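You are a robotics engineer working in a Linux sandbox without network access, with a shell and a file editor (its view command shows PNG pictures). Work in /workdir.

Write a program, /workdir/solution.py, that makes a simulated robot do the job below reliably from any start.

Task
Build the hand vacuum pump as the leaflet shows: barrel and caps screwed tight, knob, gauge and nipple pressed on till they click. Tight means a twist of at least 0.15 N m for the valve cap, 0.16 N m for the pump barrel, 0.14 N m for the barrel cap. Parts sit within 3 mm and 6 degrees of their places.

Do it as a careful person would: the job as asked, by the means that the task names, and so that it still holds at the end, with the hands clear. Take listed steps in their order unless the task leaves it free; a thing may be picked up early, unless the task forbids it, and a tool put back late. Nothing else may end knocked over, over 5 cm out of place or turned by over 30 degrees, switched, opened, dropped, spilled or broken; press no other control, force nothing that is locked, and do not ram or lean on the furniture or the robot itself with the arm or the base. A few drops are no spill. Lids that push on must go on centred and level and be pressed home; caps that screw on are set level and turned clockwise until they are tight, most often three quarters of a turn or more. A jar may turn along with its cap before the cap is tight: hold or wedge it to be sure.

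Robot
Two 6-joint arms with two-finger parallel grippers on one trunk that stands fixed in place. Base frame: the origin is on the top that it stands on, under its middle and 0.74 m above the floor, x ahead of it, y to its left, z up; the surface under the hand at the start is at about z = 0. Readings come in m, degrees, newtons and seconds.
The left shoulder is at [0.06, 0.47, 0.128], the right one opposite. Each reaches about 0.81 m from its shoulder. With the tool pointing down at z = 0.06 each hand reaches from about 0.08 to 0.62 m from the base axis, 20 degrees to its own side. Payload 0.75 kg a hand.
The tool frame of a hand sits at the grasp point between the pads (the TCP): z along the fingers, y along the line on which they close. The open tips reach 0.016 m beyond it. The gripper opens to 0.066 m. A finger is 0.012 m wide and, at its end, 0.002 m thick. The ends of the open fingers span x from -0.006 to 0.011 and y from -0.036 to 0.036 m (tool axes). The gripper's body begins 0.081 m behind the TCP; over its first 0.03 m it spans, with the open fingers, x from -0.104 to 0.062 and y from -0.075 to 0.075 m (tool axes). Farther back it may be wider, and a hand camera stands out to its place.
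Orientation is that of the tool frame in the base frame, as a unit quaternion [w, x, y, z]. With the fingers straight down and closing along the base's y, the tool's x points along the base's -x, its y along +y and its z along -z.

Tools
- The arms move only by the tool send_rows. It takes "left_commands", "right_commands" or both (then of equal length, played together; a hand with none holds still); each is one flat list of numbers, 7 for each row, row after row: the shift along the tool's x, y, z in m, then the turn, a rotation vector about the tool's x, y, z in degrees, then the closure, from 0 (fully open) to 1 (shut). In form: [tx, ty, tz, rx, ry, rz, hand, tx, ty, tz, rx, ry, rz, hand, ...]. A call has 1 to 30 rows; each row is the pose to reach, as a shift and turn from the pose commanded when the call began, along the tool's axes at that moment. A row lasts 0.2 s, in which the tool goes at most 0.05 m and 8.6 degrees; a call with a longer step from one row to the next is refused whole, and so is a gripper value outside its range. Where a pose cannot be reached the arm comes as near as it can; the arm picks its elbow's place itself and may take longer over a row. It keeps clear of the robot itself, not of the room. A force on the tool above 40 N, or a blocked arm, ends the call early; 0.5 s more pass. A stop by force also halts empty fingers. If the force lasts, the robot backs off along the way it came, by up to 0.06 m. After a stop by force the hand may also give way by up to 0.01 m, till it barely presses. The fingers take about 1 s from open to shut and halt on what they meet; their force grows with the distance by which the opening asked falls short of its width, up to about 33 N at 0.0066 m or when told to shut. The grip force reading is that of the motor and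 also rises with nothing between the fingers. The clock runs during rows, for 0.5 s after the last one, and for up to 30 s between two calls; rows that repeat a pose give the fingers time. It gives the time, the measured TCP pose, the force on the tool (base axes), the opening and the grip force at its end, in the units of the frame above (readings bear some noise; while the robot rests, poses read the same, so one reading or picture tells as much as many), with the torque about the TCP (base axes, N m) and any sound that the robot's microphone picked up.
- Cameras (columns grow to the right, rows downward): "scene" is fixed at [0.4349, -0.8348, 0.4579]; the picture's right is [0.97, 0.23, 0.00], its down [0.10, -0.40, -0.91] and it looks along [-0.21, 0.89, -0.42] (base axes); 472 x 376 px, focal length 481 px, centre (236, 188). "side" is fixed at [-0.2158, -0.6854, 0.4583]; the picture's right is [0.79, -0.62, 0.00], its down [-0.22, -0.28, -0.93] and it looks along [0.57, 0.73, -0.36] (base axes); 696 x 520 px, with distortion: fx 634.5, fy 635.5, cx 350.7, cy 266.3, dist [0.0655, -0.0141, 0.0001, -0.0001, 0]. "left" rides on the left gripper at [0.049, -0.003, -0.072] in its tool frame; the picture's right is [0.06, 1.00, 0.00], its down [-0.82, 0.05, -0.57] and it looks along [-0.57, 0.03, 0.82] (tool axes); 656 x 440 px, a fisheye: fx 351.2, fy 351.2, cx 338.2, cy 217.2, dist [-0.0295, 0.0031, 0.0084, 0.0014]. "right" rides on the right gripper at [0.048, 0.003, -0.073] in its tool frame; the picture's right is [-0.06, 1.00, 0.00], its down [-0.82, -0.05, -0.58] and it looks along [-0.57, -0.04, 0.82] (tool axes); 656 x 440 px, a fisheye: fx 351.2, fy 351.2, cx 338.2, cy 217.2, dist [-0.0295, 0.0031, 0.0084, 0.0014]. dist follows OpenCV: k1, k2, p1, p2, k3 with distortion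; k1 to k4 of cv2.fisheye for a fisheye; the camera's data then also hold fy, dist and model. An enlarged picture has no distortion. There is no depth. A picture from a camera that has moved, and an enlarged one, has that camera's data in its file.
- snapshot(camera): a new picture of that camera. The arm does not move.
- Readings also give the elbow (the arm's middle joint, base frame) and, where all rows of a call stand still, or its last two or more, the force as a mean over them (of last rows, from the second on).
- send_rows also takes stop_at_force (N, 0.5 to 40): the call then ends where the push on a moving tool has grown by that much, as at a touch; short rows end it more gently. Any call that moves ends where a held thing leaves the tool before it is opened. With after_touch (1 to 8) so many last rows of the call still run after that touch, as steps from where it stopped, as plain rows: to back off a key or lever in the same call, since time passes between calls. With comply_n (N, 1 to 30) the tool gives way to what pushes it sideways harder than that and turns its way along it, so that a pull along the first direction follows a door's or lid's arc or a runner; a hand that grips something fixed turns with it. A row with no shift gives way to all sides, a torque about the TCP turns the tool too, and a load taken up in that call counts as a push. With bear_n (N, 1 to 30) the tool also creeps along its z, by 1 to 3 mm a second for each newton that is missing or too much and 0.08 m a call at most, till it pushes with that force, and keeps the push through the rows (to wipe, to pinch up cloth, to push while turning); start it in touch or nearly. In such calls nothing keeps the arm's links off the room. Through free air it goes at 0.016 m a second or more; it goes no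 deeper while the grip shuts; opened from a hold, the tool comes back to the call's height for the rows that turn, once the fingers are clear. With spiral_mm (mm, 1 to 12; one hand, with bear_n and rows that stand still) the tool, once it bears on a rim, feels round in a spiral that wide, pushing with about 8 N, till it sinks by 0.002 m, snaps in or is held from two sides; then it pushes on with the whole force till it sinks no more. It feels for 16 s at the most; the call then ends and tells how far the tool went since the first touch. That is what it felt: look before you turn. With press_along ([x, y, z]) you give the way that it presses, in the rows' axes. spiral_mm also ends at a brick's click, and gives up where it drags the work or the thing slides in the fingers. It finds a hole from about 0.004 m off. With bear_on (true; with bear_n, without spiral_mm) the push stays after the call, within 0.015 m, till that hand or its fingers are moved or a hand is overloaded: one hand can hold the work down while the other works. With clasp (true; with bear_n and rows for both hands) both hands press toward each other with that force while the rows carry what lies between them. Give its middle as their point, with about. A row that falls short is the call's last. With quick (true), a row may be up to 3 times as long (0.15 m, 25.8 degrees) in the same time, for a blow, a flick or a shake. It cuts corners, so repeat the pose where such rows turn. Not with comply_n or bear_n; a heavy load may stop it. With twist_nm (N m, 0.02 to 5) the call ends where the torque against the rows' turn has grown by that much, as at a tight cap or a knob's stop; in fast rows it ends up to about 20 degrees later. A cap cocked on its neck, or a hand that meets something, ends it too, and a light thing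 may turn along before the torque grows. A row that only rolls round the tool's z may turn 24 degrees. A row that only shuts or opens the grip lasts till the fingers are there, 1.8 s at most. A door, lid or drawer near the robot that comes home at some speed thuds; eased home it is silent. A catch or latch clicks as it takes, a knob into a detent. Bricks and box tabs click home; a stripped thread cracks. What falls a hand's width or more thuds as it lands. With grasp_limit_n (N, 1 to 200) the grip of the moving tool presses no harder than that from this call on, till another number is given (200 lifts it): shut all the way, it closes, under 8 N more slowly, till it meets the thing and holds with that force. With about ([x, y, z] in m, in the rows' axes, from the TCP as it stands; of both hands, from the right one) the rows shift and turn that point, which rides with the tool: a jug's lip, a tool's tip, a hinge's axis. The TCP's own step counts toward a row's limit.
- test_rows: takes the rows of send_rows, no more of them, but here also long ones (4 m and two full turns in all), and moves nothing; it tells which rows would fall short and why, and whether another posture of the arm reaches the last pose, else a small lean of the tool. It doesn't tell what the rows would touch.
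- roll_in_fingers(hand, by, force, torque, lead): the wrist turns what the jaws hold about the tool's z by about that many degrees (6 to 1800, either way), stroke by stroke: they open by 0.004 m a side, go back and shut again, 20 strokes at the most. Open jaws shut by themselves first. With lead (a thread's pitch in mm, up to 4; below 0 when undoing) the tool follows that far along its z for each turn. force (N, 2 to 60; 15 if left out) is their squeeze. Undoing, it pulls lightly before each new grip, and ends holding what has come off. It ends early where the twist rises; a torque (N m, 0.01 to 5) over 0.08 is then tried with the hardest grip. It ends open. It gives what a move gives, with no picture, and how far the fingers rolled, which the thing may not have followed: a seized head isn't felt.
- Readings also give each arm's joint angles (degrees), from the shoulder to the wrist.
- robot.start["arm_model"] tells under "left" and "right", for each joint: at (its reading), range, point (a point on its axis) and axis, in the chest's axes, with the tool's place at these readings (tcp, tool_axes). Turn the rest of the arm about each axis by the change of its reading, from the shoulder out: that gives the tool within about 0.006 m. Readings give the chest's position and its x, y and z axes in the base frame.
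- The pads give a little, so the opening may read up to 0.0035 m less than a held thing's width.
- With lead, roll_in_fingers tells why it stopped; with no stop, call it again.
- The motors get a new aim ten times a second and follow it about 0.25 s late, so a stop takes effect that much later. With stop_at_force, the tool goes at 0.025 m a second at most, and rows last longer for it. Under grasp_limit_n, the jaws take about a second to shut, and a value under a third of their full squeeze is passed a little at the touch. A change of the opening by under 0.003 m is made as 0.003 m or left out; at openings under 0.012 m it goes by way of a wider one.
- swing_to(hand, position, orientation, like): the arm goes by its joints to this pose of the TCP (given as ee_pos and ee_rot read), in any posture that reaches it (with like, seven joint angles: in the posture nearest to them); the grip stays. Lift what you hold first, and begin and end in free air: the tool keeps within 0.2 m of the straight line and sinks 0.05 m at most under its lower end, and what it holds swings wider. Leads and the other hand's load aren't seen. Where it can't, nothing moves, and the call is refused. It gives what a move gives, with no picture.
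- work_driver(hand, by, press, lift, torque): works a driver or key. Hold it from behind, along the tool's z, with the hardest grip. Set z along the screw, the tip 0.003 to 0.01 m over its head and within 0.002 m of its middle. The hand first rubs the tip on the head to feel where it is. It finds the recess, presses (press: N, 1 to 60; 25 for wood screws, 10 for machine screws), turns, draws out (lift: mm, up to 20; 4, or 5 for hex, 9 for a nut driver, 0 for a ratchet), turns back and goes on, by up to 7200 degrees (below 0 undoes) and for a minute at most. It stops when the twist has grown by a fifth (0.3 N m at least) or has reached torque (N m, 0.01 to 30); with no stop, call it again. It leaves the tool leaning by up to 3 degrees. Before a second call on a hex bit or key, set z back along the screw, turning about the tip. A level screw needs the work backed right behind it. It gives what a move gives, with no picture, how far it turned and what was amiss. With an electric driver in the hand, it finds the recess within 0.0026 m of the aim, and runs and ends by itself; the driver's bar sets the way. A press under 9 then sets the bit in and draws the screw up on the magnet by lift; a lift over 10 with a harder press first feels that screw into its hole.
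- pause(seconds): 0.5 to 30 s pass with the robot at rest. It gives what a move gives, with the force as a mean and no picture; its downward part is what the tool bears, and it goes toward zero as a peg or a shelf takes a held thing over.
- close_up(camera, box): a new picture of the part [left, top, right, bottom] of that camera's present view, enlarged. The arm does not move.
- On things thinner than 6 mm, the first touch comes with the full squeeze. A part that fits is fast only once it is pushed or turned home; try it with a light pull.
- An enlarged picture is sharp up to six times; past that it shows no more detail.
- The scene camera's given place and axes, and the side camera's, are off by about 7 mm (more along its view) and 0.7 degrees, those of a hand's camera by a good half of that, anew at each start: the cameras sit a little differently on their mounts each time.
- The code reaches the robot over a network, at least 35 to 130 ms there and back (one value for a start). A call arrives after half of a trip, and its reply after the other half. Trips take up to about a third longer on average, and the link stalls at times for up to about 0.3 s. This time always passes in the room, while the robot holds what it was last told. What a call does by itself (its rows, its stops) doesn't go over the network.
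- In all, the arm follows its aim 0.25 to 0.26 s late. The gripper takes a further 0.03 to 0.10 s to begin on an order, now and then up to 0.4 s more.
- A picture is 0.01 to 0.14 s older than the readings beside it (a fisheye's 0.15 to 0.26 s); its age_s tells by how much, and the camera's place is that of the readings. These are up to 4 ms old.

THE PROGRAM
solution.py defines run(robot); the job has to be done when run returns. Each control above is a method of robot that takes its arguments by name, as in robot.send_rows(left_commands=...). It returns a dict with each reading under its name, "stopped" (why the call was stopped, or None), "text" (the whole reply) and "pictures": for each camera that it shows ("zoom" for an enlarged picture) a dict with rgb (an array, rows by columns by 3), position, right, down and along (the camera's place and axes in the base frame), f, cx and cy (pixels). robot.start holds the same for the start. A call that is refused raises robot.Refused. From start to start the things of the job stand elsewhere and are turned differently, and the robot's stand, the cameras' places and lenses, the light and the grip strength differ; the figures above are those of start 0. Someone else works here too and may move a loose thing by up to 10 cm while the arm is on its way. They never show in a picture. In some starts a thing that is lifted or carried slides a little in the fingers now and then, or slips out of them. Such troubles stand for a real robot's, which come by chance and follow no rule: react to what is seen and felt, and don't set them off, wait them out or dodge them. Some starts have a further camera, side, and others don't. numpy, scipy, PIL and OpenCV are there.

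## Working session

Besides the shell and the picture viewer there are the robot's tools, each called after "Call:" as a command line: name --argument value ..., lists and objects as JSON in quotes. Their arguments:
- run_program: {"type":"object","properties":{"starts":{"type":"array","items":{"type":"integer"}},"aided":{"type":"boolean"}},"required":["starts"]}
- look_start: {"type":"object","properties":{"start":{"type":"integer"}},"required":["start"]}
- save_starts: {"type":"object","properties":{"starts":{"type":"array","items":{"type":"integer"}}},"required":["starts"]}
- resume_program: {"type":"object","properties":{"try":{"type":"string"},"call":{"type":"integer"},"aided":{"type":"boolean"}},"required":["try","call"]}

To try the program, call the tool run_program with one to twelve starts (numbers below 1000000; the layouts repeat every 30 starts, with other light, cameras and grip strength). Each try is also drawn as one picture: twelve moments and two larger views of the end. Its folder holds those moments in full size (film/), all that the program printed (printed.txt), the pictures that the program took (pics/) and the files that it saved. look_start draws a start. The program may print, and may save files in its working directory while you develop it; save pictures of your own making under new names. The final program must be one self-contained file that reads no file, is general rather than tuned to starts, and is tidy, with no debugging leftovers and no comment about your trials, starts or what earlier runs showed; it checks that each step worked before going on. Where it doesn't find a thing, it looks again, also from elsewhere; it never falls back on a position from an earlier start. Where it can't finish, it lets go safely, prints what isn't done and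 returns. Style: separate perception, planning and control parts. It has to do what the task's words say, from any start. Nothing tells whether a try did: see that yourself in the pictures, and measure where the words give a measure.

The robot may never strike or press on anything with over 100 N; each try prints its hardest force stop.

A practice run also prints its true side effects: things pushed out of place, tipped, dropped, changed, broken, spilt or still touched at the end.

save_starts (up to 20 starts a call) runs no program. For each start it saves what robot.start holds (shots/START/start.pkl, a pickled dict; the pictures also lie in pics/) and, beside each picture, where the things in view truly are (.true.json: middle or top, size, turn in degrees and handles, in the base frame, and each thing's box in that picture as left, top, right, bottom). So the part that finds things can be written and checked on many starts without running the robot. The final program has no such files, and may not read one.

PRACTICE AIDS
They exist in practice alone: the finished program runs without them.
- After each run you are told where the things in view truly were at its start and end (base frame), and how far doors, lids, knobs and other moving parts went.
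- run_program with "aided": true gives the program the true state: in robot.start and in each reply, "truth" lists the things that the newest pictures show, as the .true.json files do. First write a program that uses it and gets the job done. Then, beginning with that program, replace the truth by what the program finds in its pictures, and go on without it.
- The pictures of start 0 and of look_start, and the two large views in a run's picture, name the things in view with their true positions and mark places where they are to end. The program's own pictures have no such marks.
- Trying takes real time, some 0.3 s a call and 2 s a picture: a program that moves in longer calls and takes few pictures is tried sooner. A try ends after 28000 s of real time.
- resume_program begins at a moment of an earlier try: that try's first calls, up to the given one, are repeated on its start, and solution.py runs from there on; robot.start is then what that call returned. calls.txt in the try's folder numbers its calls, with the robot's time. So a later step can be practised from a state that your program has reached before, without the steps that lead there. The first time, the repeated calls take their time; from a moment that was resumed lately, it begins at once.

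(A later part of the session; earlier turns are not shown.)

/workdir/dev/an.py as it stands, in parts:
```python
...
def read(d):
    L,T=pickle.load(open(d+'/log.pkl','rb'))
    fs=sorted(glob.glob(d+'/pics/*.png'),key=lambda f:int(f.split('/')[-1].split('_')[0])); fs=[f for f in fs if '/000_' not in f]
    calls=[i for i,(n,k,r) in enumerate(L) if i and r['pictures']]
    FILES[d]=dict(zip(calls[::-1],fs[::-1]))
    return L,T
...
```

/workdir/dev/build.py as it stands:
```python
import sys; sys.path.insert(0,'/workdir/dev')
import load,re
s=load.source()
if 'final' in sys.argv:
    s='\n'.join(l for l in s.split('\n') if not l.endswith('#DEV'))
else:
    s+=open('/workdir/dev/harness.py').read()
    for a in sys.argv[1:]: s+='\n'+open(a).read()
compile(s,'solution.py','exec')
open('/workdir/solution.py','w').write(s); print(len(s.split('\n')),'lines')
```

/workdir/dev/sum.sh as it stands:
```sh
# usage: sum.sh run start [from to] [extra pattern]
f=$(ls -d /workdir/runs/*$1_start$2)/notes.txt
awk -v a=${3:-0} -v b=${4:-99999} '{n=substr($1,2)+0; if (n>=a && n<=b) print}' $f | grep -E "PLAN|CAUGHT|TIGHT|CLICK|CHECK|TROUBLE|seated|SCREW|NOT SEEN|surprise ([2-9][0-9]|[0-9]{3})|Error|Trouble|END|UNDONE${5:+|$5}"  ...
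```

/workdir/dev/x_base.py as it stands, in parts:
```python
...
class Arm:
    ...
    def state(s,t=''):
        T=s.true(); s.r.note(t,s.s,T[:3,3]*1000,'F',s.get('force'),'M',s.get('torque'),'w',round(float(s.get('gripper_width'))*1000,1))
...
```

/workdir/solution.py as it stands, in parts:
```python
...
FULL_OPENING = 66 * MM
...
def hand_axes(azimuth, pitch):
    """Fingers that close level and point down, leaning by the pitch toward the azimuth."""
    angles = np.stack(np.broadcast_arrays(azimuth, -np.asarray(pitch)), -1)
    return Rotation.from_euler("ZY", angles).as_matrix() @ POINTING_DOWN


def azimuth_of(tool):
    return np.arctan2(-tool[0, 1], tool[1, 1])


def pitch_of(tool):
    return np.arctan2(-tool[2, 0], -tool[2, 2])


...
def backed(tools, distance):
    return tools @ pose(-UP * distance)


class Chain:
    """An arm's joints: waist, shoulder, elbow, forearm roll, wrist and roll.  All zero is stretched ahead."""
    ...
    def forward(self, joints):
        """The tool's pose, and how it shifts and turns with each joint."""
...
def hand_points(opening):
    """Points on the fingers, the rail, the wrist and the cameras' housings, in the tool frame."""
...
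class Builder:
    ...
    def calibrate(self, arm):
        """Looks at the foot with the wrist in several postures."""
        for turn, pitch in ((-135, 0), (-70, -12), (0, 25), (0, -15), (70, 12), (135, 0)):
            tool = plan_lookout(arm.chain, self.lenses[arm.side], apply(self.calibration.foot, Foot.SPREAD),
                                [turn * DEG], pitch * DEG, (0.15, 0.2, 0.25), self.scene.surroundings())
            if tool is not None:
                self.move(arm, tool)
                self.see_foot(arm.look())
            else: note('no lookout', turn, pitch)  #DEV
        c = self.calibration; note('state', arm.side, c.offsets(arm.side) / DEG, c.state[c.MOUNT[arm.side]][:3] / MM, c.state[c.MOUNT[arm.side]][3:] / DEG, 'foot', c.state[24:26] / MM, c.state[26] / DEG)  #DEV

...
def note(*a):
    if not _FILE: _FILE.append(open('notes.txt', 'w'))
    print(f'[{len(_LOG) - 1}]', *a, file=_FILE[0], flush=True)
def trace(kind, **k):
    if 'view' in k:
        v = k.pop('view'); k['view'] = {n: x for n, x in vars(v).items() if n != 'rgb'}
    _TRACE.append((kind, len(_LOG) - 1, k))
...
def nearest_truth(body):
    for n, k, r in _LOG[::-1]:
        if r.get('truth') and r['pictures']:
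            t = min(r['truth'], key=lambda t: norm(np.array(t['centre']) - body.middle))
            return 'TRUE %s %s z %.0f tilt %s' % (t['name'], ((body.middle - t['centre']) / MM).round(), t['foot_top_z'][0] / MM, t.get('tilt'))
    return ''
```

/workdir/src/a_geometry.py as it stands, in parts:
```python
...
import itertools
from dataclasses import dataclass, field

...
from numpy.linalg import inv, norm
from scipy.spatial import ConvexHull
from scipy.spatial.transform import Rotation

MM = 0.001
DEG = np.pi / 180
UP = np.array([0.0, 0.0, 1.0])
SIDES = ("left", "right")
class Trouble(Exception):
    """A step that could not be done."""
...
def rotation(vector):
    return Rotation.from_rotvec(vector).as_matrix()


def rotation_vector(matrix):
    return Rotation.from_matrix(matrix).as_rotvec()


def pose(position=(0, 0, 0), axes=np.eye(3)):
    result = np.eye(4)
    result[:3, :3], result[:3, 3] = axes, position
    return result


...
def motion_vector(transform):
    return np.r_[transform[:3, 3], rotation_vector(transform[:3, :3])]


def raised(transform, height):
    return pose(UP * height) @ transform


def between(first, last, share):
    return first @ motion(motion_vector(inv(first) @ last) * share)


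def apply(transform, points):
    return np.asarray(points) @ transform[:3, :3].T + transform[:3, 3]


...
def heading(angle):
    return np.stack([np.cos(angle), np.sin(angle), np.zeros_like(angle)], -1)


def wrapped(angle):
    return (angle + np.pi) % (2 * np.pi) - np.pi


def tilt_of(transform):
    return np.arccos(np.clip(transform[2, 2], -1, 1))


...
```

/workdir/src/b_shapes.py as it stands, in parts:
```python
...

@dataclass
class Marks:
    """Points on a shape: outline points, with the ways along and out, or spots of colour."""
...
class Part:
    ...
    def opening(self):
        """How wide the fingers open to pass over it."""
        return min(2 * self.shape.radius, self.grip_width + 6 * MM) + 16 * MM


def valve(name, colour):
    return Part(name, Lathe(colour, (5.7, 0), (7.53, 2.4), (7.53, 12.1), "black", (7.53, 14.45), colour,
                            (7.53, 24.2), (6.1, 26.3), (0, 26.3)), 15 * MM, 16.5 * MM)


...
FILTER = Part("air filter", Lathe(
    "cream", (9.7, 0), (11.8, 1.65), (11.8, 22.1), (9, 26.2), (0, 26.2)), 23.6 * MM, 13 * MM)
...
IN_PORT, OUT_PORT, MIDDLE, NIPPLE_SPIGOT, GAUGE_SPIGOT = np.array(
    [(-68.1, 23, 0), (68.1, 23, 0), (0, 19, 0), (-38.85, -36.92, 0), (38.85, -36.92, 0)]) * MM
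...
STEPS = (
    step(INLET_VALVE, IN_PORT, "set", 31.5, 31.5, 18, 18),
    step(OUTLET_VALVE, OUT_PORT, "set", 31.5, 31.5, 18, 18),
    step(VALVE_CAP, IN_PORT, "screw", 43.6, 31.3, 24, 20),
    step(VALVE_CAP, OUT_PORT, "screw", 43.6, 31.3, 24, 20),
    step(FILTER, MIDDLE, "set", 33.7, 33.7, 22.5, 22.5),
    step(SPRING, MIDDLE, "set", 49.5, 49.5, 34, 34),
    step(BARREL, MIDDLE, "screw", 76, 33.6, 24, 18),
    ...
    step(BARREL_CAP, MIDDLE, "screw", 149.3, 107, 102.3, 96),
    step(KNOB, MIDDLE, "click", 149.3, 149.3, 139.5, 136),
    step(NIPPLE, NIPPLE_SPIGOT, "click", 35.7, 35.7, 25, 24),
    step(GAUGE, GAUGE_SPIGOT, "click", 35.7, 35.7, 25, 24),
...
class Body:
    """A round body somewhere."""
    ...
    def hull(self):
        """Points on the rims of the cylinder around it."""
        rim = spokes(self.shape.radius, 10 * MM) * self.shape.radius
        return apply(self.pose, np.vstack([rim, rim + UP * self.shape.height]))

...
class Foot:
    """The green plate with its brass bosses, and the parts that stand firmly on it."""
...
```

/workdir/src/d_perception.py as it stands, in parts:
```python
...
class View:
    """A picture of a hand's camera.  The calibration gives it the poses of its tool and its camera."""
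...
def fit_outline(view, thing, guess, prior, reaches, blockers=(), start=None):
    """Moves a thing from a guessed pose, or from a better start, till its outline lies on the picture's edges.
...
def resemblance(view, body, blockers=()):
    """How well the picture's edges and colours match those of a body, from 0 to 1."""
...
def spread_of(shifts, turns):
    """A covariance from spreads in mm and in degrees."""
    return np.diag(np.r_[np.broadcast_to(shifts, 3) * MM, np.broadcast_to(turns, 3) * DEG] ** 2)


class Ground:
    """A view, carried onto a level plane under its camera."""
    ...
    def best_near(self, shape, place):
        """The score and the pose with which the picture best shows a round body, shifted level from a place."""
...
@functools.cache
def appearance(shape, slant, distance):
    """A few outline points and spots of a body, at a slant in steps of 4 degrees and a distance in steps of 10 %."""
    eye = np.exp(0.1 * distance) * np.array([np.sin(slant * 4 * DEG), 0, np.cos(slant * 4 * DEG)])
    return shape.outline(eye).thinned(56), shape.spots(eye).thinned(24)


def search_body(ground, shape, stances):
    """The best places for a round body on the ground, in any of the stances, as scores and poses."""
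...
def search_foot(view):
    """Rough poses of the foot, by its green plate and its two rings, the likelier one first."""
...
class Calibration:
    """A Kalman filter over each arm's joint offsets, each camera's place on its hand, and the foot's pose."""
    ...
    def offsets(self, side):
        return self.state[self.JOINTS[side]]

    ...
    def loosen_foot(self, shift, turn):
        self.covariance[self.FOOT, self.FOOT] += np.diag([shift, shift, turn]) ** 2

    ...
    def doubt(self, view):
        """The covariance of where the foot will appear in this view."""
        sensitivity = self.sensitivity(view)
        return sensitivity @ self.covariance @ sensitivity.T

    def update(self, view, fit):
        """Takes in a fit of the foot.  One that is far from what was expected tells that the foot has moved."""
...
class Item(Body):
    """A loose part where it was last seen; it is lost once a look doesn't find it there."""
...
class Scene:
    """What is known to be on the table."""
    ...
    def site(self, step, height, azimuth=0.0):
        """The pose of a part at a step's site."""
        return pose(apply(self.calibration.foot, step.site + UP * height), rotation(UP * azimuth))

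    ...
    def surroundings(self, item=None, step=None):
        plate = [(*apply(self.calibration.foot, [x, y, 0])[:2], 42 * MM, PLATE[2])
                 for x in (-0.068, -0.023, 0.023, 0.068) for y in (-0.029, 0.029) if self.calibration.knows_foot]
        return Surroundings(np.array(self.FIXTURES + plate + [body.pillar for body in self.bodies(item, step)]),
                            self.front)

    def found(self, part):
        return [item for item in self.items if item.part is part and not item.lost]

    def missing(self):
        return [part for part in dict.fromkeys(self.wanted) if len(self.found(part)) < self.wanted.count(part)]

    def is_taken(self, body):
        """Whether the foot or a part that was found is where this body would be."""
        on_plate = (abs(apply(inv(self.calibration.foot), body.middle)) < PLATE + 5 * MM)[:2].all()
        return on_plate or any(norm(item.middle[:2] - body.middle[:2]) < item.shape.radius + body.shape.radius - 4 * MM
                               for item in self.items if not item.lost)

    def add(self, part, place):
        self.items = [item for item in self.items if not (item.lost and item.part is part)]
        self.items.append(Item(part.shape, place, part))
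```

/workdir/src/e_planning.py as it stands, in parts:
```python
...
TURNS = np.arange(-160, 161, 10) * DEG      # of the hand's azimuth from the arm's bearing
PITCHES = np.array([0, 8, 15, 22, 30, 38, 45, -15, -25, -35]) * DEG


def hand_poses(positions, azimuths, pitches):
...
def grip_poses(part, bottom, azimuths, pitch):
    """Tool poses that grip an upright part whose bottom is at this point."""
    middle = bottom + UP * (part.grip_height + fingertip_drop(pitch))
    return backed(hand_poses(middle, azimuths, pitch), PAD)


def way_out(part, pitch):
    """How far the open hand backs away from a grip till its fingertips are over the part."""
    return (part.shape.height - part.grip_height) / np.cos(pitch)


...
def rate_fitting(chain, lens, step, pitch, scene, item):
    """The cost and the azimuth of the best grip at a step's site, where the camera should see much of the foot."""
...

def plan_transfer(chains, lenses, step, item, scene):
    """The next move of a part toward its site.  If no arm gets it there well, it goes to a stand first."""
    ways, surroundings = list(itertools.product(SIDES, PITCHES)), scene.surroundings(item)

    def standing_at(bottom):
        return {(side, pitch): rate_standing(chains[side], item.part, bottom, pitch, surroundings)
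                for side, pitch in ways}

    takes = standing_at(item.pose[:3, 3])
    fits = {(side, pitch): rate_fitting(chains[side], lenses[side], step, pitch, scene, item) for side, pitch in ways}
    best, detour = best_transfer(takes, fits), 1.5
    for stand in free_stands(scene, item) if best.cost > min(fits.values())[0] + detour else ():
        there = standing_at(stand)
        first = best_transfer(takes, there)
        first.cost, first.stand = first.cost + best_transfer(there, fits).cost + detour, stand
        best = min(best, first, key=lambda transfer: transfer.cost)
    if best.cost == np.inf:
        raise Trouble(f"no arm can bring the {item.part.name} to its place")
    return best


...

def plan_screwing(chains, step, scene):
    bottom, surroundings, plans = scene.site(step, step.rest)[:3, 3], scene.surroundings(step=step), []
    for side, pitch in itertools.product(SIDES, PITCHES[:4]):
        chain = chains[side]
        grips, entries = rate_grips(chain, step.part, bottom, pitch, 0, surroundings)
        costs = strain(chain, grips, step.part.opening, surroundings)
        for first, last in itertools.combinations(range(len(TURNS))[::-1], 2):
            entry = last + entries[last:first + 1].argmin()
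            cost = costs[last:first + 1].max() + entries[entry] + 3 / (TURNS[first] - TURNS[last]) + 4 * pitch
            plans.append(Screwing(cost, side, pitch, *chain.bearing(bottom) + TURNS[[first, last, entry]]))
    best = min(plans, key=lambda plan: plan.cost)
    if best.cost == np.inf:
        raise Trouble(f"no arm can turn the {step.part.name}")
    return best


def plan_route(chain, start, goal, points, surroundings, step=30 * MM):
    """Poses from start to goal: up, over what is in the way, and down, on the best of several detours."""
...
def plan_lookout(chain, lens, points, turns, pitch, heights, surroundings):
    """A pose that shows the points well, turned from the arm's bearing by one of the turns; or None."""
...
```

```bash
cd /workdir; cat > src/f_control.py <<'EOF'
# ======================================================================================
# Control
# ======================================================================================

class Arm:
    """Moves one arm.  Tool poses are the true ones; only the rows are in the frame of the readings."""
    STIFFNESS = np.array([100, 265, 227, 60, 60, 10.4])     # N m per radian

    def __init__(self, robot, side, calibration):
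        self.robot, self.side, self.calibration = robot, side, calibration
        self.chain = calibration.chains[side]
        self.load = None            # the item in the fingers, with its pose in the tool frame
        self.heard_snap = False
        self.take_in(robot.start)
        self.command = self.read_tool
        self.closure = float(np.clip(1 - self.opening / FULL_OPENING, 0, 1))

    def take_in(self, reply):
        w, x, y, z = reply[f"{self.side}_ee_rot"]
        self.read_tool = pose(reply[f"{self.side}_ee_pos"], Rotation.from_quat([x, y, z, w]).as_matrix())
        self.read_joints = self.chain.joints(self.read_tool)
        self.opening = reply[f"{self.side}_gripper_width"]
        self.twist = -np.dot(reply[f"{self.side}_torque"], self.read_tool[:3, 2])
        self.heard_snap |= "snap" in str(reply.get("heard"))
        self.force = np.array(reply[f"{self.side}_force"])  #DEV

    @property
    def joints(self):
        return self.read_joints + self.calibration.offsets(self.side)

    @property
    def tool(self):
        return self.chain.forward(self.joints)[0]

    @property
    def slack(self):
        """How far friction holds each joint back; the shoulder's grows with the arm's reach."""
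        reach = norm((backed(self.read_tool, self.chain.hand)[:3, 3] - self.chain.shoulder)[:2])
        return np.array([0.26, 1.4 * reach, 0.44, 0.03, 0.07, 0.22]) * DEG

    def view(self, picture):
        return self.calibration.place(View(picture, self.side, self.read_joints, self.read_tool, self.opening))

    def look(self):
        self.take_in(self.robot.pause(seconds=0.5))
        return self.view(self.robot.snapshot(camera=self.side)["pictures"][self.side])

    def look_closely(self, view, points):
        """An enlarged picture of the part of the present view in which these points lie."""
        pixels = view.pixels(points)
        size = np.clip(1.25 * np.ptp(pixels, axis=0).max(), 110, view.size[1])
        corner = np.clip((pixels.min(0) + pixels.max(0) - size) / 2, 0, view.size - size)
        box = [int(value) for value in (*corner, *(corner + size))]
        return self.view(self.robot.close_up(camera=self.side, box=box)["pictures"]["zoom"])

    def send(self, commands, **options):
        """Plays poses as rows, in as many calls as it takes.  Gives the reason of a stop, or None."""
        rows = []
        for first, last in zip([self.command, *commands], commands):
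            shift, turn = np.split(motion_vector(inv(first) @ last), 2)
            only_rolls = norm(turn[:2]) < 0.1 * DEG and norm(shift) < 0.5 * MM
            count = int(max(norm(shift) / 0.045, norm(turn) / ((23 if only_rolls else 8.3) * DEG))) + 1
            rows += [between(first, last, (k + 1) / count) for k in range(count)]
        for batch in (rows[k:k + 30] for k in range(0, len(rows), 30)):
            steps = [motion_vector(inv(self.command) @ row) for row in batch]
            numbers = [float(value) for six in steps for value in (*six[:3], *six[3:] / DEG, self.closure)]
            try:
                reply = self.robot.send_rows(**{f"{self.side}_commands": numbers}, **options)
            except self.robot.Refused as refusal:
                raise Trouble(f"a move was refused: {refusal}")
            self.take_in(reply)
            self.command = self.read_tool if reply["stopped"] else batch[-1]
            if reply["stopped"]:
                return reply["stopped"]
        return None

    def follow(self, tools, free=np.inf, push=0.0, **options):
        """Goes through poses, leading each joint by its slack and by what a push downward (N) bends it.
        A miss under the free distance tells of free air; it then corrects the belief about the commanded pose."""
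        path, slack = np.vstack([self.joints, self.chain.joints(np.array(tools))]), self.slack
        if abs(np.diff(path, axis=0)).max() > 90 * DEG:
            raise Trouble("the arm can't follow this path")
        lead = np.clip(np.diff(path, axis=0) * len(tools) / (0.04 * DEG), -1, 1) * slack
        bend = self.chain.forward(path[-1])[1][2] * -push / self.STIFFNESS
        commands = path[1:] + lead + bend - self.calibration.offsets(self.side)
        expected = self.read_joints
        for command in commands:
            expected = np.clip(expected, command - slack, command + slack)
        stop = self.send([self.chain.forward(command)[0] for command in commands], **options)
        if not stop and distance(self.tool, tools[-1]) < free:
            self.command = self.chain.forward(commands[-1] + 0.5 * (self.read_joints - expected))[0]
        return stop

    def glide(self, goal, step=4 * MM, **options):
        """Goes slowly and straight to a pose nearby."""
        start = self.tool
        shift, turn = np.split(motion_vector(inv(start) @ goal), 2)
        count = int(max(norm(shift), 0.1 * norm(turn)) / step) + 1
        stop = self.follow([between(start, goal, (k + 1) / count) for k in range(count)], **options)
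        note('   glide', self.side, (self.tool - goal)[:3, 3] / MM, rotation_vector(self.tool[:3, :3] @ goal[:3, :3].T) / DEG, 'z %.1f' % (self.tool[2, 3] / MM), 'F', self.force, stop or '')  #DEV
        return stop

    def approach(self, goal):
        """Goes along the fingers to a pose, in ever shorter steps, each of which mends the error of the last."""
        start = self.tool
        stations = [backed(goal, way) for way in np.array([40, 24, 12, 5]) * MM if way < distance(start, goal) - 3 * MM]
        for station in stations + [goal]:
            for _ in range(3):
                stop = self.glide(station)
                if stop or distance(self.tool, station) < (2.5 if station is goal else 6) * MM:
                    break
            if stop or distance(self.tool, station) > 6 * MM:
                self.glide(start, free=0)
                raise Trouble("the fingers met something")

    def press(self, above, force, floor=0.0):
        """Pushes down on the plumb line of a pose for as long as the hand sinks and is over the floor."""
        aim = above.copy()
        while True:
            height = self.tool[2, 3]
            self.follow([raised(aim, height - aim[2, 3] - depth) for depth in (MM, 2 * MM)], free=0, push=force)
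            note('   press', force, 'z %.1f' % (self.tool[2, 3] / MM), (self.tool - above)[:2, 3] / MM, 'F', self.force, 'w %.1f' % (self.opening / MM), self.heard_snap)  #DEV
            aim[:2, 3] += 0.6 * (above - self.tool)[:2, 3]
            if self.tool[2, 3] > height - MM or self.tool[2, 3] < floor:
                return

    def press_till_snap(self, above, forces, floor):
        for force in forces:
            if not self.heard_snap and self.tool[2, 3] > floor:
                self.press(above, force, floor)

    def set_opening(self, opening):
        self.closure = float(np.clip(1 - opening / FULL_OPENING, 0, 1))
        self.send([self.command])

    def grip(self, part):
        """Shuts the fingers; tells if they hold something as wide as the part."""
        self.set_opening(0)
        return self.holds(part)

    def holds(self, part):
        return -5 * MM < self.opening - part.grip_width < 3 * MM

    def let_go(self, part):
        """Stops pushing, opens the fingers and backs them away from a part."""
        self.glide(raised(self.tool, 0.5 * MM), free=0)
        self.set_opening(part.opening)
        self.load = None
        self.glide(backed(self.tool, way_out(part, pitch_of(self.tool)) + 25 * MM), step=7 * MM)

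    def lower(self, bottom, heights):
        """Lowers the load through heights over a pose till something bears it."""
        for height in heights:
            goal = raised(bottom, height) @ inv(self.load.pose)
            self.glide(goal, free=3.5 * MM)
            if (self.tool - goal)[2, 3] > 4.5 * MM:
                break


class Arms:
    """Takes the arms through free air, one at a time."""

    def __init__(self, robot, scene):
        self.scene, self.parked = scene, set()
        self.by_side = {side: Arm(robot, side, scene.calibration) for side in SIDES}

    def __getitem__(self, side):
        return self.by_side[side]

    def __iter__(self):
        return iter(self.by_side.values())

    def travel(self, arm, goal):
        points = hand_points(arm.opening)
        points = np.vstack([points, arm.load.hull()]) if arm.load else points
        stop = arm.follow(plan_route(arm.chain, arm.tool, goal, points, self.scene.surroundings()))
        note('move', arm.side, goal[:3, 3] / MM, 'az %.0f' % (azimuth_of(goal) / DEG), (arm.tool - goal)[:3, 3] / MM)  #DEV
        if stop or distance(arm.tool, goal) > 25 * MM:
            raise Trouble(f"the {arm.side} arm didn't get where it was sent")

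    def park(self, arm):
        if arm not in self.parked:
            self.travel(arm, pose((0.28, 0.45 * arm.chain.outward, 0.26), hand_axes(0, 0)))
            self.parked.add(arm)

    def move(self, arm, goal):
        for other in self:
            if other is not arm:
                self.park(other)
        self.parked.discard(arm)
        self.travel(arm, goal)
EOF
cat > src/g_job.py <<'EOF'
# ======================================================================================
# Looking about
# ======================================================================================

GOOD_MATCH = 0.55


class Watch:
    """Takes the hands' cameras to where they see well, and keeps the scene up to date."""

    def __init__(self, arms, scene, start):
        self.arms, self.scene, self.calibration = arms, scene, scene.calibration
        self.lenses = {arm.side: arm.view(start["pictures"][arm.side]) for arm in arms}

    def sweep(self, arm):
        """Views of the arm's half of the table."""
        outward = arm.chain.outward
        for y in (0.04, 0.15, 0.26, 0.37, 0.48):
            self.arms.move(arm, pose((0.28, y * outward, 0.23), hand_axes(-outward * np.pi / 2, -8 * DEG)))
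            yield arm.look()

    def examine(self, view, shape, guess, shifts, blockers=()):
        """Fits a round body near a guessed pose (give or take the shifts, in mm), in the view and then in an
        enlarged picture.  It is tilted only if that matches clearly better.  Gives the body and its match."""
        model, priors = Body(shape, pose()), [spread_of(shifts, (tilt, tilt, 0.01)) for tilt in (0.25, 6)]
        roughs = [fit_outline(view, model, guess, prior, (5, 3.5, 2.2, 1.5), blockers) for prior in priors]
        if not roughs[0].length:
            return Body(shape, guess), 0.0
        close = self.arms[view.side].look_closely(view, np.vstack([Body(shape, rough.pose).hull() for rough in roughs]))
        bodies = [Body(shape, fit_outline(close, model, guess, prior, (2, 1.2, 0.7, 0.5), blockers, rough.pose).pose)
                  for prior, rough in zip(priors, roughs)]
        matches = [resemblance(close, body, blockers) for body in bodies]
        best = int(matches[1] > matches[0] + 0.08)
        trace('examine', view=close, pose=bodies[best].pose, guess=guess, shifts=shifts, radius=shape.radius, height=shape.height, match=matches)  #DEV
        return bodies[best], matches[best]

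    def see_foot(self, view, blockers=(), search=True):
        """Updates the calibration from the foot in this view, wherever it stands; tells if it was seen."""
        foot, prior = self.scene.foot, 4 * self.calibration.doubt(view) + spread_of(2, 0.3)
        fits = []
        if self.calibration.knows_foot:
            self.calibration.loosen_foot(0.7 * MM, 0.2 * DEG)
            fits.append(fit_outline(view, foot, self.calibration.foot, prior, (8, 4, 2, 1, 0.5), blockers))
        if search and not any(fit.support > 0.4 for fit in fits):
            note('foot lost', [(round(f.support, 2), f.length) for f in fits])  #DEV
            fits += [fit_outline(view, foot, guess, prior + spread_of((20, 20, 0), (0, 0, 10)),
                                 (20, 12, 8, 4, 2, 1, 0.5), blockers) for guess in search_foot(view)]
        fits = [fit for fit in fits if fit.support > 0.4 and fit.length > 150]
        if fits:
            self.calibration.update(view, max(fits, key=lambda fit: fit.support))
        else: note('FOOT NOT SEEN')  #DEV
        return bool(fits)

    def find_foot(self):
        if not any(self.see_foot(view) for side in ("right", "left") for view in self.sweep(self.arms[side])):
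            raise Trouble("the pump's foot wasn't found")

    def calibrate(self, arm):
        """Looks at the foot with the wrist in several postures."""
        for turn, pitch in ((-135, 0), (-70, -12), (0, 25), (0, -15), (70, 12), (135, 0)):
            tool = plan_lookout(arm.chain, self.lenses[arm.side], apply(self.calibration.foot, Foot.SPREAD),
                                [turn * DEG], pitch * DEG, (0.15, 0.2, 0.25), self.scene.surroundings())
            if tool is not None:
                self.arms.move(arm, tool)
                self.see_foot(arm.look(), settled=True) if False else self.see_foot(arm.look())
            else: note('no lookout', turn, pitch)  #DEV
        c = self.calibration; note('state', arm.side, c.offsets(arm.side) / DEG, c.state[c.MOUNT[arm.side]][:3] / MM, c.state[c.MOUNT[arm.side]][3:] / DEG, 'foot', c.state[24:26] / MM, c.state[26] / DEG)  #DEV
EOF
python3 - <<'EOF'
p='/workdir/src/g_job.py'; s=open(p).read()
s=s.replace("self.see_foot(arm.look(), settled=True) if False else self.see_foot(arm.look())","self.see_foot(arm.look())")
s=s.replace("            self.calibration.loosen_foot(0.7 * MM, 0.2 * DEG)\n","")
s+='''
    def see_site(self, view, blockers=()):
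        """Takes the foot's place from this view above all, for work at one of its sites."""
        self.calibration.loosen_foot(MM, 0.3 * DEG)
        return self.see_foot(view, blockers)

    def spot_parts(self, view):
        """Seeks the missing parts in a view, and looks closely at each likely place."""
        ground = Ground(view, 3 * MM, MM)
        candidates = [(score, part, place) for part in self.scene.missing()
                      for score, place in search_body(ground, part.shape, [pose()])[:8] if score > 0.38]
        for score, part, place in sorted(candidates, key=lambda candidate: -candidate[0]):
            if part in self.scene.missing() and not self.scene.is_taken(Body(part.shape, place)):
                body, match = self.examine(view, part.shape, place, (6, 6, 2.5), self.scene.bodies())
                note('candidate', part.name, 'score %.2f match %.2f' % (score, match), body.pose[:3, 3] / MM, nearest_truth(body))  #DEV
                if match > GOOD_MATCH + 0.1:
                    self.scene.add(part, place)

    def search(self, arm):
        for view in self.sweep(arm) if self.scene.missing() else ():
            self.spot_parts(view)
            if not self.scene.missing():
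                break

    def survey(self):
        self.find_foot()
        for side in ("right", "left"):
            self.calibrate(self.arms[side])
            self.search(self.arms[side])
        self.scene.front = max([item.pose[0, 3] + 0.03 for item in self.scene.items], default=self.scene.front)

    def locate(self, part):
        for side in SIDES * 2:
            if not self.scene.found(part):
                self.search(self.arms[side])
        if not self.scene.found(part):
            raise Trouble(f"the {part.name} wasn't found")
        return min(self.scene.found(part), key=lambda item: norm(item.middle - self.calibration.foot[:3, 3]))

    def confirm(self, arm, item):
        """Measures anew where an item stands."""
        view = arm.look()
        _, place = Ground(view, item.pose[2, 3], MM).best_near(item.shape, item.pose)
        body, match = self.examine(view, item.shape, place, (6, 6, 2.5), self.scene.bodies(item))
        note('confirm', item.part.name, 'match %.2f' % match, (body.pose - item.pose)[:3, 3] / MM, body.pose[:3, 3] / MM, 'tilt %.1f' % (tilt_of(body.pose) / DEG))  #DEV
        if match < GOOD_MATCH:
            item.lost = True
            self.spot_parts(view)
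            raise Trouble(f"the {item.part.name} wasn't where it had been")
        item.pose = pose(body.pose[:3, 3])

    def take_bearings(self, arm):
        """Measures where the foot stands and how the load sits in the fingers."""
        view, load = arm.look(), arm.load
        if not arm.holds(load.part):
            arm.load = None
            self.scene.wanted.append(load.part)
            raise Trouble(f"the {load.part.name} slipped out of the fingers")
        self.see_site(view, [Body(load.shape, view.tool @ load.pose)])
        body, match = self.examine(view, load.shape, view.tool @ load.pose, (2.5, 1, 2.5))
        change = motion_vector(inv(view.tool @ load.pose) @ body.pose); note('in hand', load.part.name, 'match %.2f' % match, change[:3] / MM, change[3:5] / DEG)  #DEV
        if match > GOOD_MATCH:
            load.pose = inv(view.tool) @ body.pose

    def inspect(self, arm, step, height):
        """Measures how far a part sits over a height at its site."""
        view = arm.look()
        self.see_foot(view, [Body(step.part.shape, self.scene.site(step, height))], search=False)
        wanted = self.scene.site(step, height)
        blockers = [body for body in self.scene.bodies() if body.shape is not step.part.shape
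                    and (step.fastening in ("set", "push") or norm((body.pose - wanted)[:2, 3]) > MM)]
        body, match = self.examine(view, step.part.shape, wanted, (1.5, 1.5, 3), blockers)
        note('CHECK', step.part.name, 'match %.2f' % match, (body.pose - wanted)[:3, 3] / MM, 'tilt %.1f' % (tilt_of(body.pose) / DEG), nearest_truth(body))  #DEV
        return (body.pose - wanted)[2, 3]


# ======================================================================================
# The job
# ======================================================================================

LEAD = 2 * MM / (360 * DEG)     # of the threads
TIGHT = 0.26                    # N m beyond the twist with which a thread runs
PECKS = np.vstack([np.zeros((2, 3)), heading(np.array([0, 180, 60, 240, 120, 300]) * DEG) * 1.5 * MM,
                   heading(np.arange(8) * 135 * DEG) * 2.8 * MM])


class Builder:
    def __init__(self, robot):
        self.chains = {side: Chain(robot.start, side) for side in SIDES}
        self.scene = Scene(Calibration(self.chains))
        self.arms = Arms(robot, self.scene)
        self.watch = Watch(self.arms, self.scene, robot.start)

    def pick(self, arm, item, pitch, azimuth):
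        part = item.part

        def grip():
            return grip_poses(part, item.pose[:3, 3], azimuth, pitch)[0]

        arm.set_opening(part.opening)
        self.arms.move(arm, backed(grip(), way_out(part, pitch) + 30 * MM))
        self.watch.confirm(arm, item)
        arm.glide(backed(grip(), way_out(part, pitch) + 10 * MM))
        self.watch.confirm(arm, item)
        arm.approach(grip())
        if not arm.grip(part):
            item.lost = True
            arm.let_go(part)
            raise Trouble(f"the {part.name} wasn't gripped")
        note('gripped', part.name, '%.1f' % (arm.opening / MM))  #DEV
        self.scene.take(item)
        held = inv(arm.tool) @ pose(item.pose[:3, 3], rotation(UP * azimuth))
        arm.load = Item(part.shape, pose(held[:3, 3] * [1, 0, 1], hand_axes(0, pitch_of(arm.tool)).T), part)
        arm.glide(raised(arm.tool, 28 * MM))

    def set_down(self, arm, stand, azimuth):
        part, bottom = arm.load.part, pose(stand, rotation(UP * azimuth))
        self.arms.move(arm, backed(raised(bottom, 8 * MM) @ inv(arm.load.pose), 30 * MM))
        self.watch.take_bearings(arm)
        arm.lower(bottom, np.array([12, 5, 0, -4, -8]) * MM)
        self.scene.wanted.append(part)
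        self.scene.add(part, pose((arm.tool @ arm.load.pose)[:3, 3]))
        arm.let_go(part)

    def insert(self, arm, step, azimuth):
        """Brings the load to its site and lowers it till it rests there.  Caught on a rim, it tries again beside."""
        def aim(height, offset=(0, 0, 0)):
            return pose(offset) @ self.scene.site(step, height, azimuth) @ inv(arm.load.pose)

        def height_now():
            return (arm.tool @ arm.load.pose)[2, 3]

        stations = sorted({*np.arange(step.rest - 2 * MM, step.rim, 7 * MM), step.clear + 2 * MM, step.clear + 5 * MM,
                           *np.arange(step.rim + 2 * MM, step.clear, 7 * MM)}, reverse=True)
        self.arms.move(arm, backed(aim(step.clear + 8 * MM), 30 * MM))
        self.watch.take_bearings(arm)
        arm.glide(aim(step.clear + 10 * MM))
        for attempt, offset in enumerate(PECKS):
            self.watch.take_bearings(arm)
            arm.lower(pose(offset) @ self.scene.site(step, 0, azimuth), [at for at in stations if at < height_now() - MM])
            note('lowered', step.part.name, '%.1f' % (height_now() / MM), 'rest', step.rest / MM)  #DEV
            for force in range(4, 29 if step.fastening == "push" else 9, 4):
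                if force > 4 + 2 * attempt and height_now() > step.rim - 2 * MM:
                    break
                arm.press(aim(0, offset), force, aim(step.rest + MM)[2, 3])
                if height_now() < min(step.rest + 3 * MM, (step.rest + step.rim) / 2):
                    note('seated', step.part.name, '%.1f' % (height_now() / MM), 'rest', step.rest / MM, 'attempt', attempt, 'force', force)  #DEV
                    return
            note('CAUGHT', step.part.name, '%.1f' % (height_now() / MM), 'rim', step.rim / MM, 'attempt', attempt, 'force', force)  #DEV
            arm.glide(aim(height_now() + 12 * MM), free=6 * MM)
        raise Trouble(f"the {step.part.name} didn't go into its place")

    def place(self, step):
        """Sets a part at its site; gives the arm that did it."""
        while True:
            item = self.watch.locate(step.part)
            transfer = plan_transfer(self.watch.lenses, step, item, self.scene)
            note('PLAN', step.part.name, transfer.side, 'cost %.1f pitch %.0f take %.0f give %.0f' % (transfer.cost, transfer.pitch / DEG, transfer.take / DEG, transfer.give / DEG), transfer.stand)  #DEV
            arm = self.arms[transfer.side]
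            self.pick(arm, item, transfer.pitch, transfer.take)
            if transfer.stand is None:
                break
            self.set_down(arm, transfer.stand, transfer.give)
        arm.heard_snap = False
        self.insert(arm, step, transfer.give)
        if step.fastening == "click":
            arm.press_till_snap(arm.tool, range(8, 25, 4), arm.tool[2, 3] - 6 * MM)
            note('CLICK', step.part.name, arm.heard_snap)  #DEV
        arm.let_go(step.part)
        self.watch.inspect(arm, step, step.home if arm.heard_snap else step.rest)
        return arm

    def press_home(self, step):
        """Presses a part down with the shut fingertips."""
        side, pitch, azimuth = plan_pressing(self.watch.lenses, step, self.scene)
        note('PRESS', step.part.name, side, pitch / DEG, azimuth / DEG)  #DEV
        arm = self.arms[side]

        def touch():
            return grip_poses(step.part.top, self.scene.site(step, step.rest)[:3, 3], azimuth, pitch)[0]

        arm.heard_snap = False
        arm.set_opening(step.part.top.opening)
        self.arms.move(arm, backed(touch(), 30 * MM))
        self.watch.see_site(arm.look())
        arm.set_opening(0)
        arm.approach(backed(touch(), 8 * MM))
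        arm.glide(raised(touch(), 3 * MM), free=0)
        arm.press_till_snap(touch(), (4, 10, 17, 24) + (30,) * (step.fastening == "click"), touch()[2, 3] - 10 * MM)
        arm.glide(raised(arm.tool, 3 * MM), free=0)
        arm.glide(backed(arm.tool, 30 * MM))
        arm.set_opening(step.part.opening)
        self.watch.inspect(arm, step, step.home)

    def screw(self, step):
        plan = plan_screwing(step, self.scene)
        note('SCREW', plan.side, 'cost %.1f' % plan.cost, np.array([plan.pitch, plan.first, plan.last, plan.entry]) / DEG)  #DEV
        arm, part, turned = self.arms[plan.side], step.part, 0.0

        def grips(first, last, spacing, lead=0.0):
            azimuths = np.linspace(first, last, int(abs(last - first) / spacing) + 2)[1:]
            heights = np.maximum(step.home, step.rest - LEAD * turned - lead * (first - azimuths))
            return list(grip_poses(part, self.scene.site(step, 0)[:3, 3] + heights[:, None] * UP, azimuths, plan.pitch))

        def azimuth_now():
            middle = (plan.first + plan.last) / 2
            return middle + wrapped(azimuth_of(arm.tool) - middle)

        arm.set_opening(part.opening)
        self.arms.move(arm, backed(grips(plan.entry, plan.entry, 1)[0], way_out(part, plan.pitch) + 25 * MM))
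        self.watch.see_site(arm.look())
        arm.approach(grips(plan.entry, plan.entry, 1)[0])
        swing, stroke = (20 * DEG, 10 * DEG) if plan.pitch == 0 else (8 * DEG, 8 * DEG)
        tight, running = False, [0.14]
        while not tight and turned < 6.5 * 360 * DEG:
            arm.follow(grips(azimuth_now(), plan.first, swing))
            if not arm.grip(part):
                break
            while not tight and azimuth_now() > plan.last + 8 * DEG:
                start = azimuth_now()
                stop = arm.follow(grips(start, plan.last, stroke, LEAD), free=0, twist_nm=0.12)
                turned += start - azimuth_now()
                note('  stroke', '%.0f' % (turned / DEG), 'twist %.2f' % arm.twist, 'w %.1f' % (arm.opening / MM), (arm.tool - grips(azimuth_now(), azimuth_now(), 1)[0])[:3, 3] / MM, stop)  #DEV
                if not stop:
                    running.append(arm.twist)
                    break
                for tool in grips(azimuth_now(), max(plan.last - 4 * DEG, azimuth_now() - 30 * DEG), 3 * DEG):
                    arm.follow([tool], free=0)
                    note('    tighten %.0f %.2f' % (azimuth_now() / DEG, arm.twist))  #DEV
                    tight = arm.twist > np.median(running) + TIGHT
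                    if tight:
                        note('TIGHT', part.name, 'turned %.0f twist %.2f running %.2f' % (turned / DEG, arm.twist, np.median(running)))  #DEV
                        break
            arm.set_opening(part.opening)
        arm.follow(grips(azimuth_now(), plan.entry, swing))
        arm.let_go(part)
        self.watch.inspect(arm, step, step.home)
        if not tight:
            raise Trouble(f"the {part.name} didn't get tight")

    def persist(self, action, *arguments, attempts=4):
        for attempt in range(attempts):
            try:
                return action(*arguments)
            except Trouble as trouble:
                note('TROUBLE', trouble)  #DEV
                if attempt == attempts - 1 or any(arm.load for arm in self.arms):
                    raise

    def build(self, step):
        arm = self.persist(self.place, step)
        foot, body = self.scene.foot, Body(step.part.shape, pose(step.site + UP * step.rest))
        foot.loose_bodies.append(body)
        if step.fastening == "screw":
            self.persist(self.screw, step, attempts=3)
        elif step.rest > step.home and not arm.heard_snap:
            self.persist(self.press_home, step, attempts=3)
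        body.pose[2, 3] = step.home
        if step.fastening != "set":
            foot.loose_bodies.remove(body)
            foot.bodies.append(body)


def run(robot):
    builder = Builder(robot)
    builder.watch.survey()
    for step in STEPS:
        builder.build(step)
    for arm in builder.arms:
        builder.arms.park(arm)
'''
open(p,'w').write(s)

p='/workdir/src/a_geometry.py'; s=open(p).read()
s=s.replace('''def between(first''','''def distance(first, second):
    return norm((first - second)[:3, 3])


def between(first''').replace("from dataclasses import dataclass, field","from dataclasses import dataclass, replace").replace("from scipy.spatial import ConvexHull\n","")
open(p,'w').write(s)

p='/workdir/src/b_shapes.py'; s=open(p).read()
s=s.replace('''self.grip_width + 6 * MM) + 16 * MM
''','''self.grip_width + 6 * MM) + 16 * MM

    @property
    def top(self):
        """The part as shut fingers on its top take it."""
        return replace(self, grip_width=0.0, grip_height=self.shape.height)
''')
s=s.replace('step(FILTER, MIDDLE, "set", 33.7, 33.7, 22.5, 22.5)','step(FILTER, MIDDLE, "push", 33.7, 33.7, 24.5, 18)').replace('"click", 35.7, 35.7, 25, 24','"click", 37.5, 37.5, 25, 24').replace('"set", 49.5, 49.5, 34, 34','"set", 44.5, 44.5, 34, 34').replace('149.3, 149.3, 139.5, 136','149.3, 149.3, 138.5, 136')
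open(p,'w').write(s)

p='/workdir/src/d_perception.py'; s=open(p).read()
s=s.replace('''    def add(self, part, place):''','''    def take(self, item):
        self.items.remove(item)
        self.wanted.remove(item.part)
        self.stands.append(item.pose[:3, 3])

    def add(self, part, place):''').replace("def appearance(shape, slant, distance):","def appearance(shape, slant, remoteness):").replace("np.exp(0.1 * distance)","np.exp(0.1 * remoteness)")
open(p,'w').write(s)

p='/workdir/src/e_planning.py'; s=open(p).read()
s=s.replace("def plan_transfer(chains, lenses, step, item, scene):","def plan_transfer(lenses, step, item, scene):")
s=s.replace("    ways, surroundings = list(itertools.product(SIDES, PITCHES)), scene.surroundings(item)\n","    chains, surroundings = scene.calibration.chains, scene.surroundings(item)\n")
s=s.replace("for side, pitch in ways}","for side, pitch in WAYS}")
s=s.replace("-15, -25, -35]) * DEG\n","-15, -25, -35]) * DEG\nWAYS = list(itertools.product(SIDES, PITCHES))\n")
s=s.replace("def plan_screwing(chains, step, scene):","def plan_screwing(step, scene):").replace("        chain = chains[side]\n        grips, entries","        chain = scene.calibration.chains[side]\n        grips, entries")
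s=s.replace('''@dataclass
class Screwing:''','''def plan_pressing(lenses, step, scene):
    """The side, pitch and azimuth with which shut fingers best press on a part at its site."""
    on_top = replace(step, part=step.part.top)
    (cost, azimuth), side, pitch = min(
        (rate_fitting(scene.calibration.chains[side], lenses[side], on_top, pitch, scene, None), side, pitch)
        for side, pitch in WAYS)
    if cost == np.inf:
        raise Trouble(f"no arm can press on the {step.part.name}")
    return side, pitch, azimuth


@dataclass
class Screwing:''')
open(p,'w').write(s)
EOF
grep -n "distance" src/[b-e]*.py | head; sed -i 's/PLAN|CAUGHT/PLAN|PRESS|CAUGHT/' dev/sum.sh; python3 dev/build.py; python3 -m pyflakes solution.py 2>&1 | head
```

```text
src/c_robot.py:29:def backed(tools, distance):
src/c_robot.py:30:    return tools @ pose(-UP * distance)
src/d_perception.py:217:    """A few outline points and spots of a body, at a slant in steps of 4 degrees and a distance in steps of 10 %."""
src/e_planning.py:35:    """For each set of points, its least distance from the pillars."""
1729 lines
python3.13: No module named pyflakes
```

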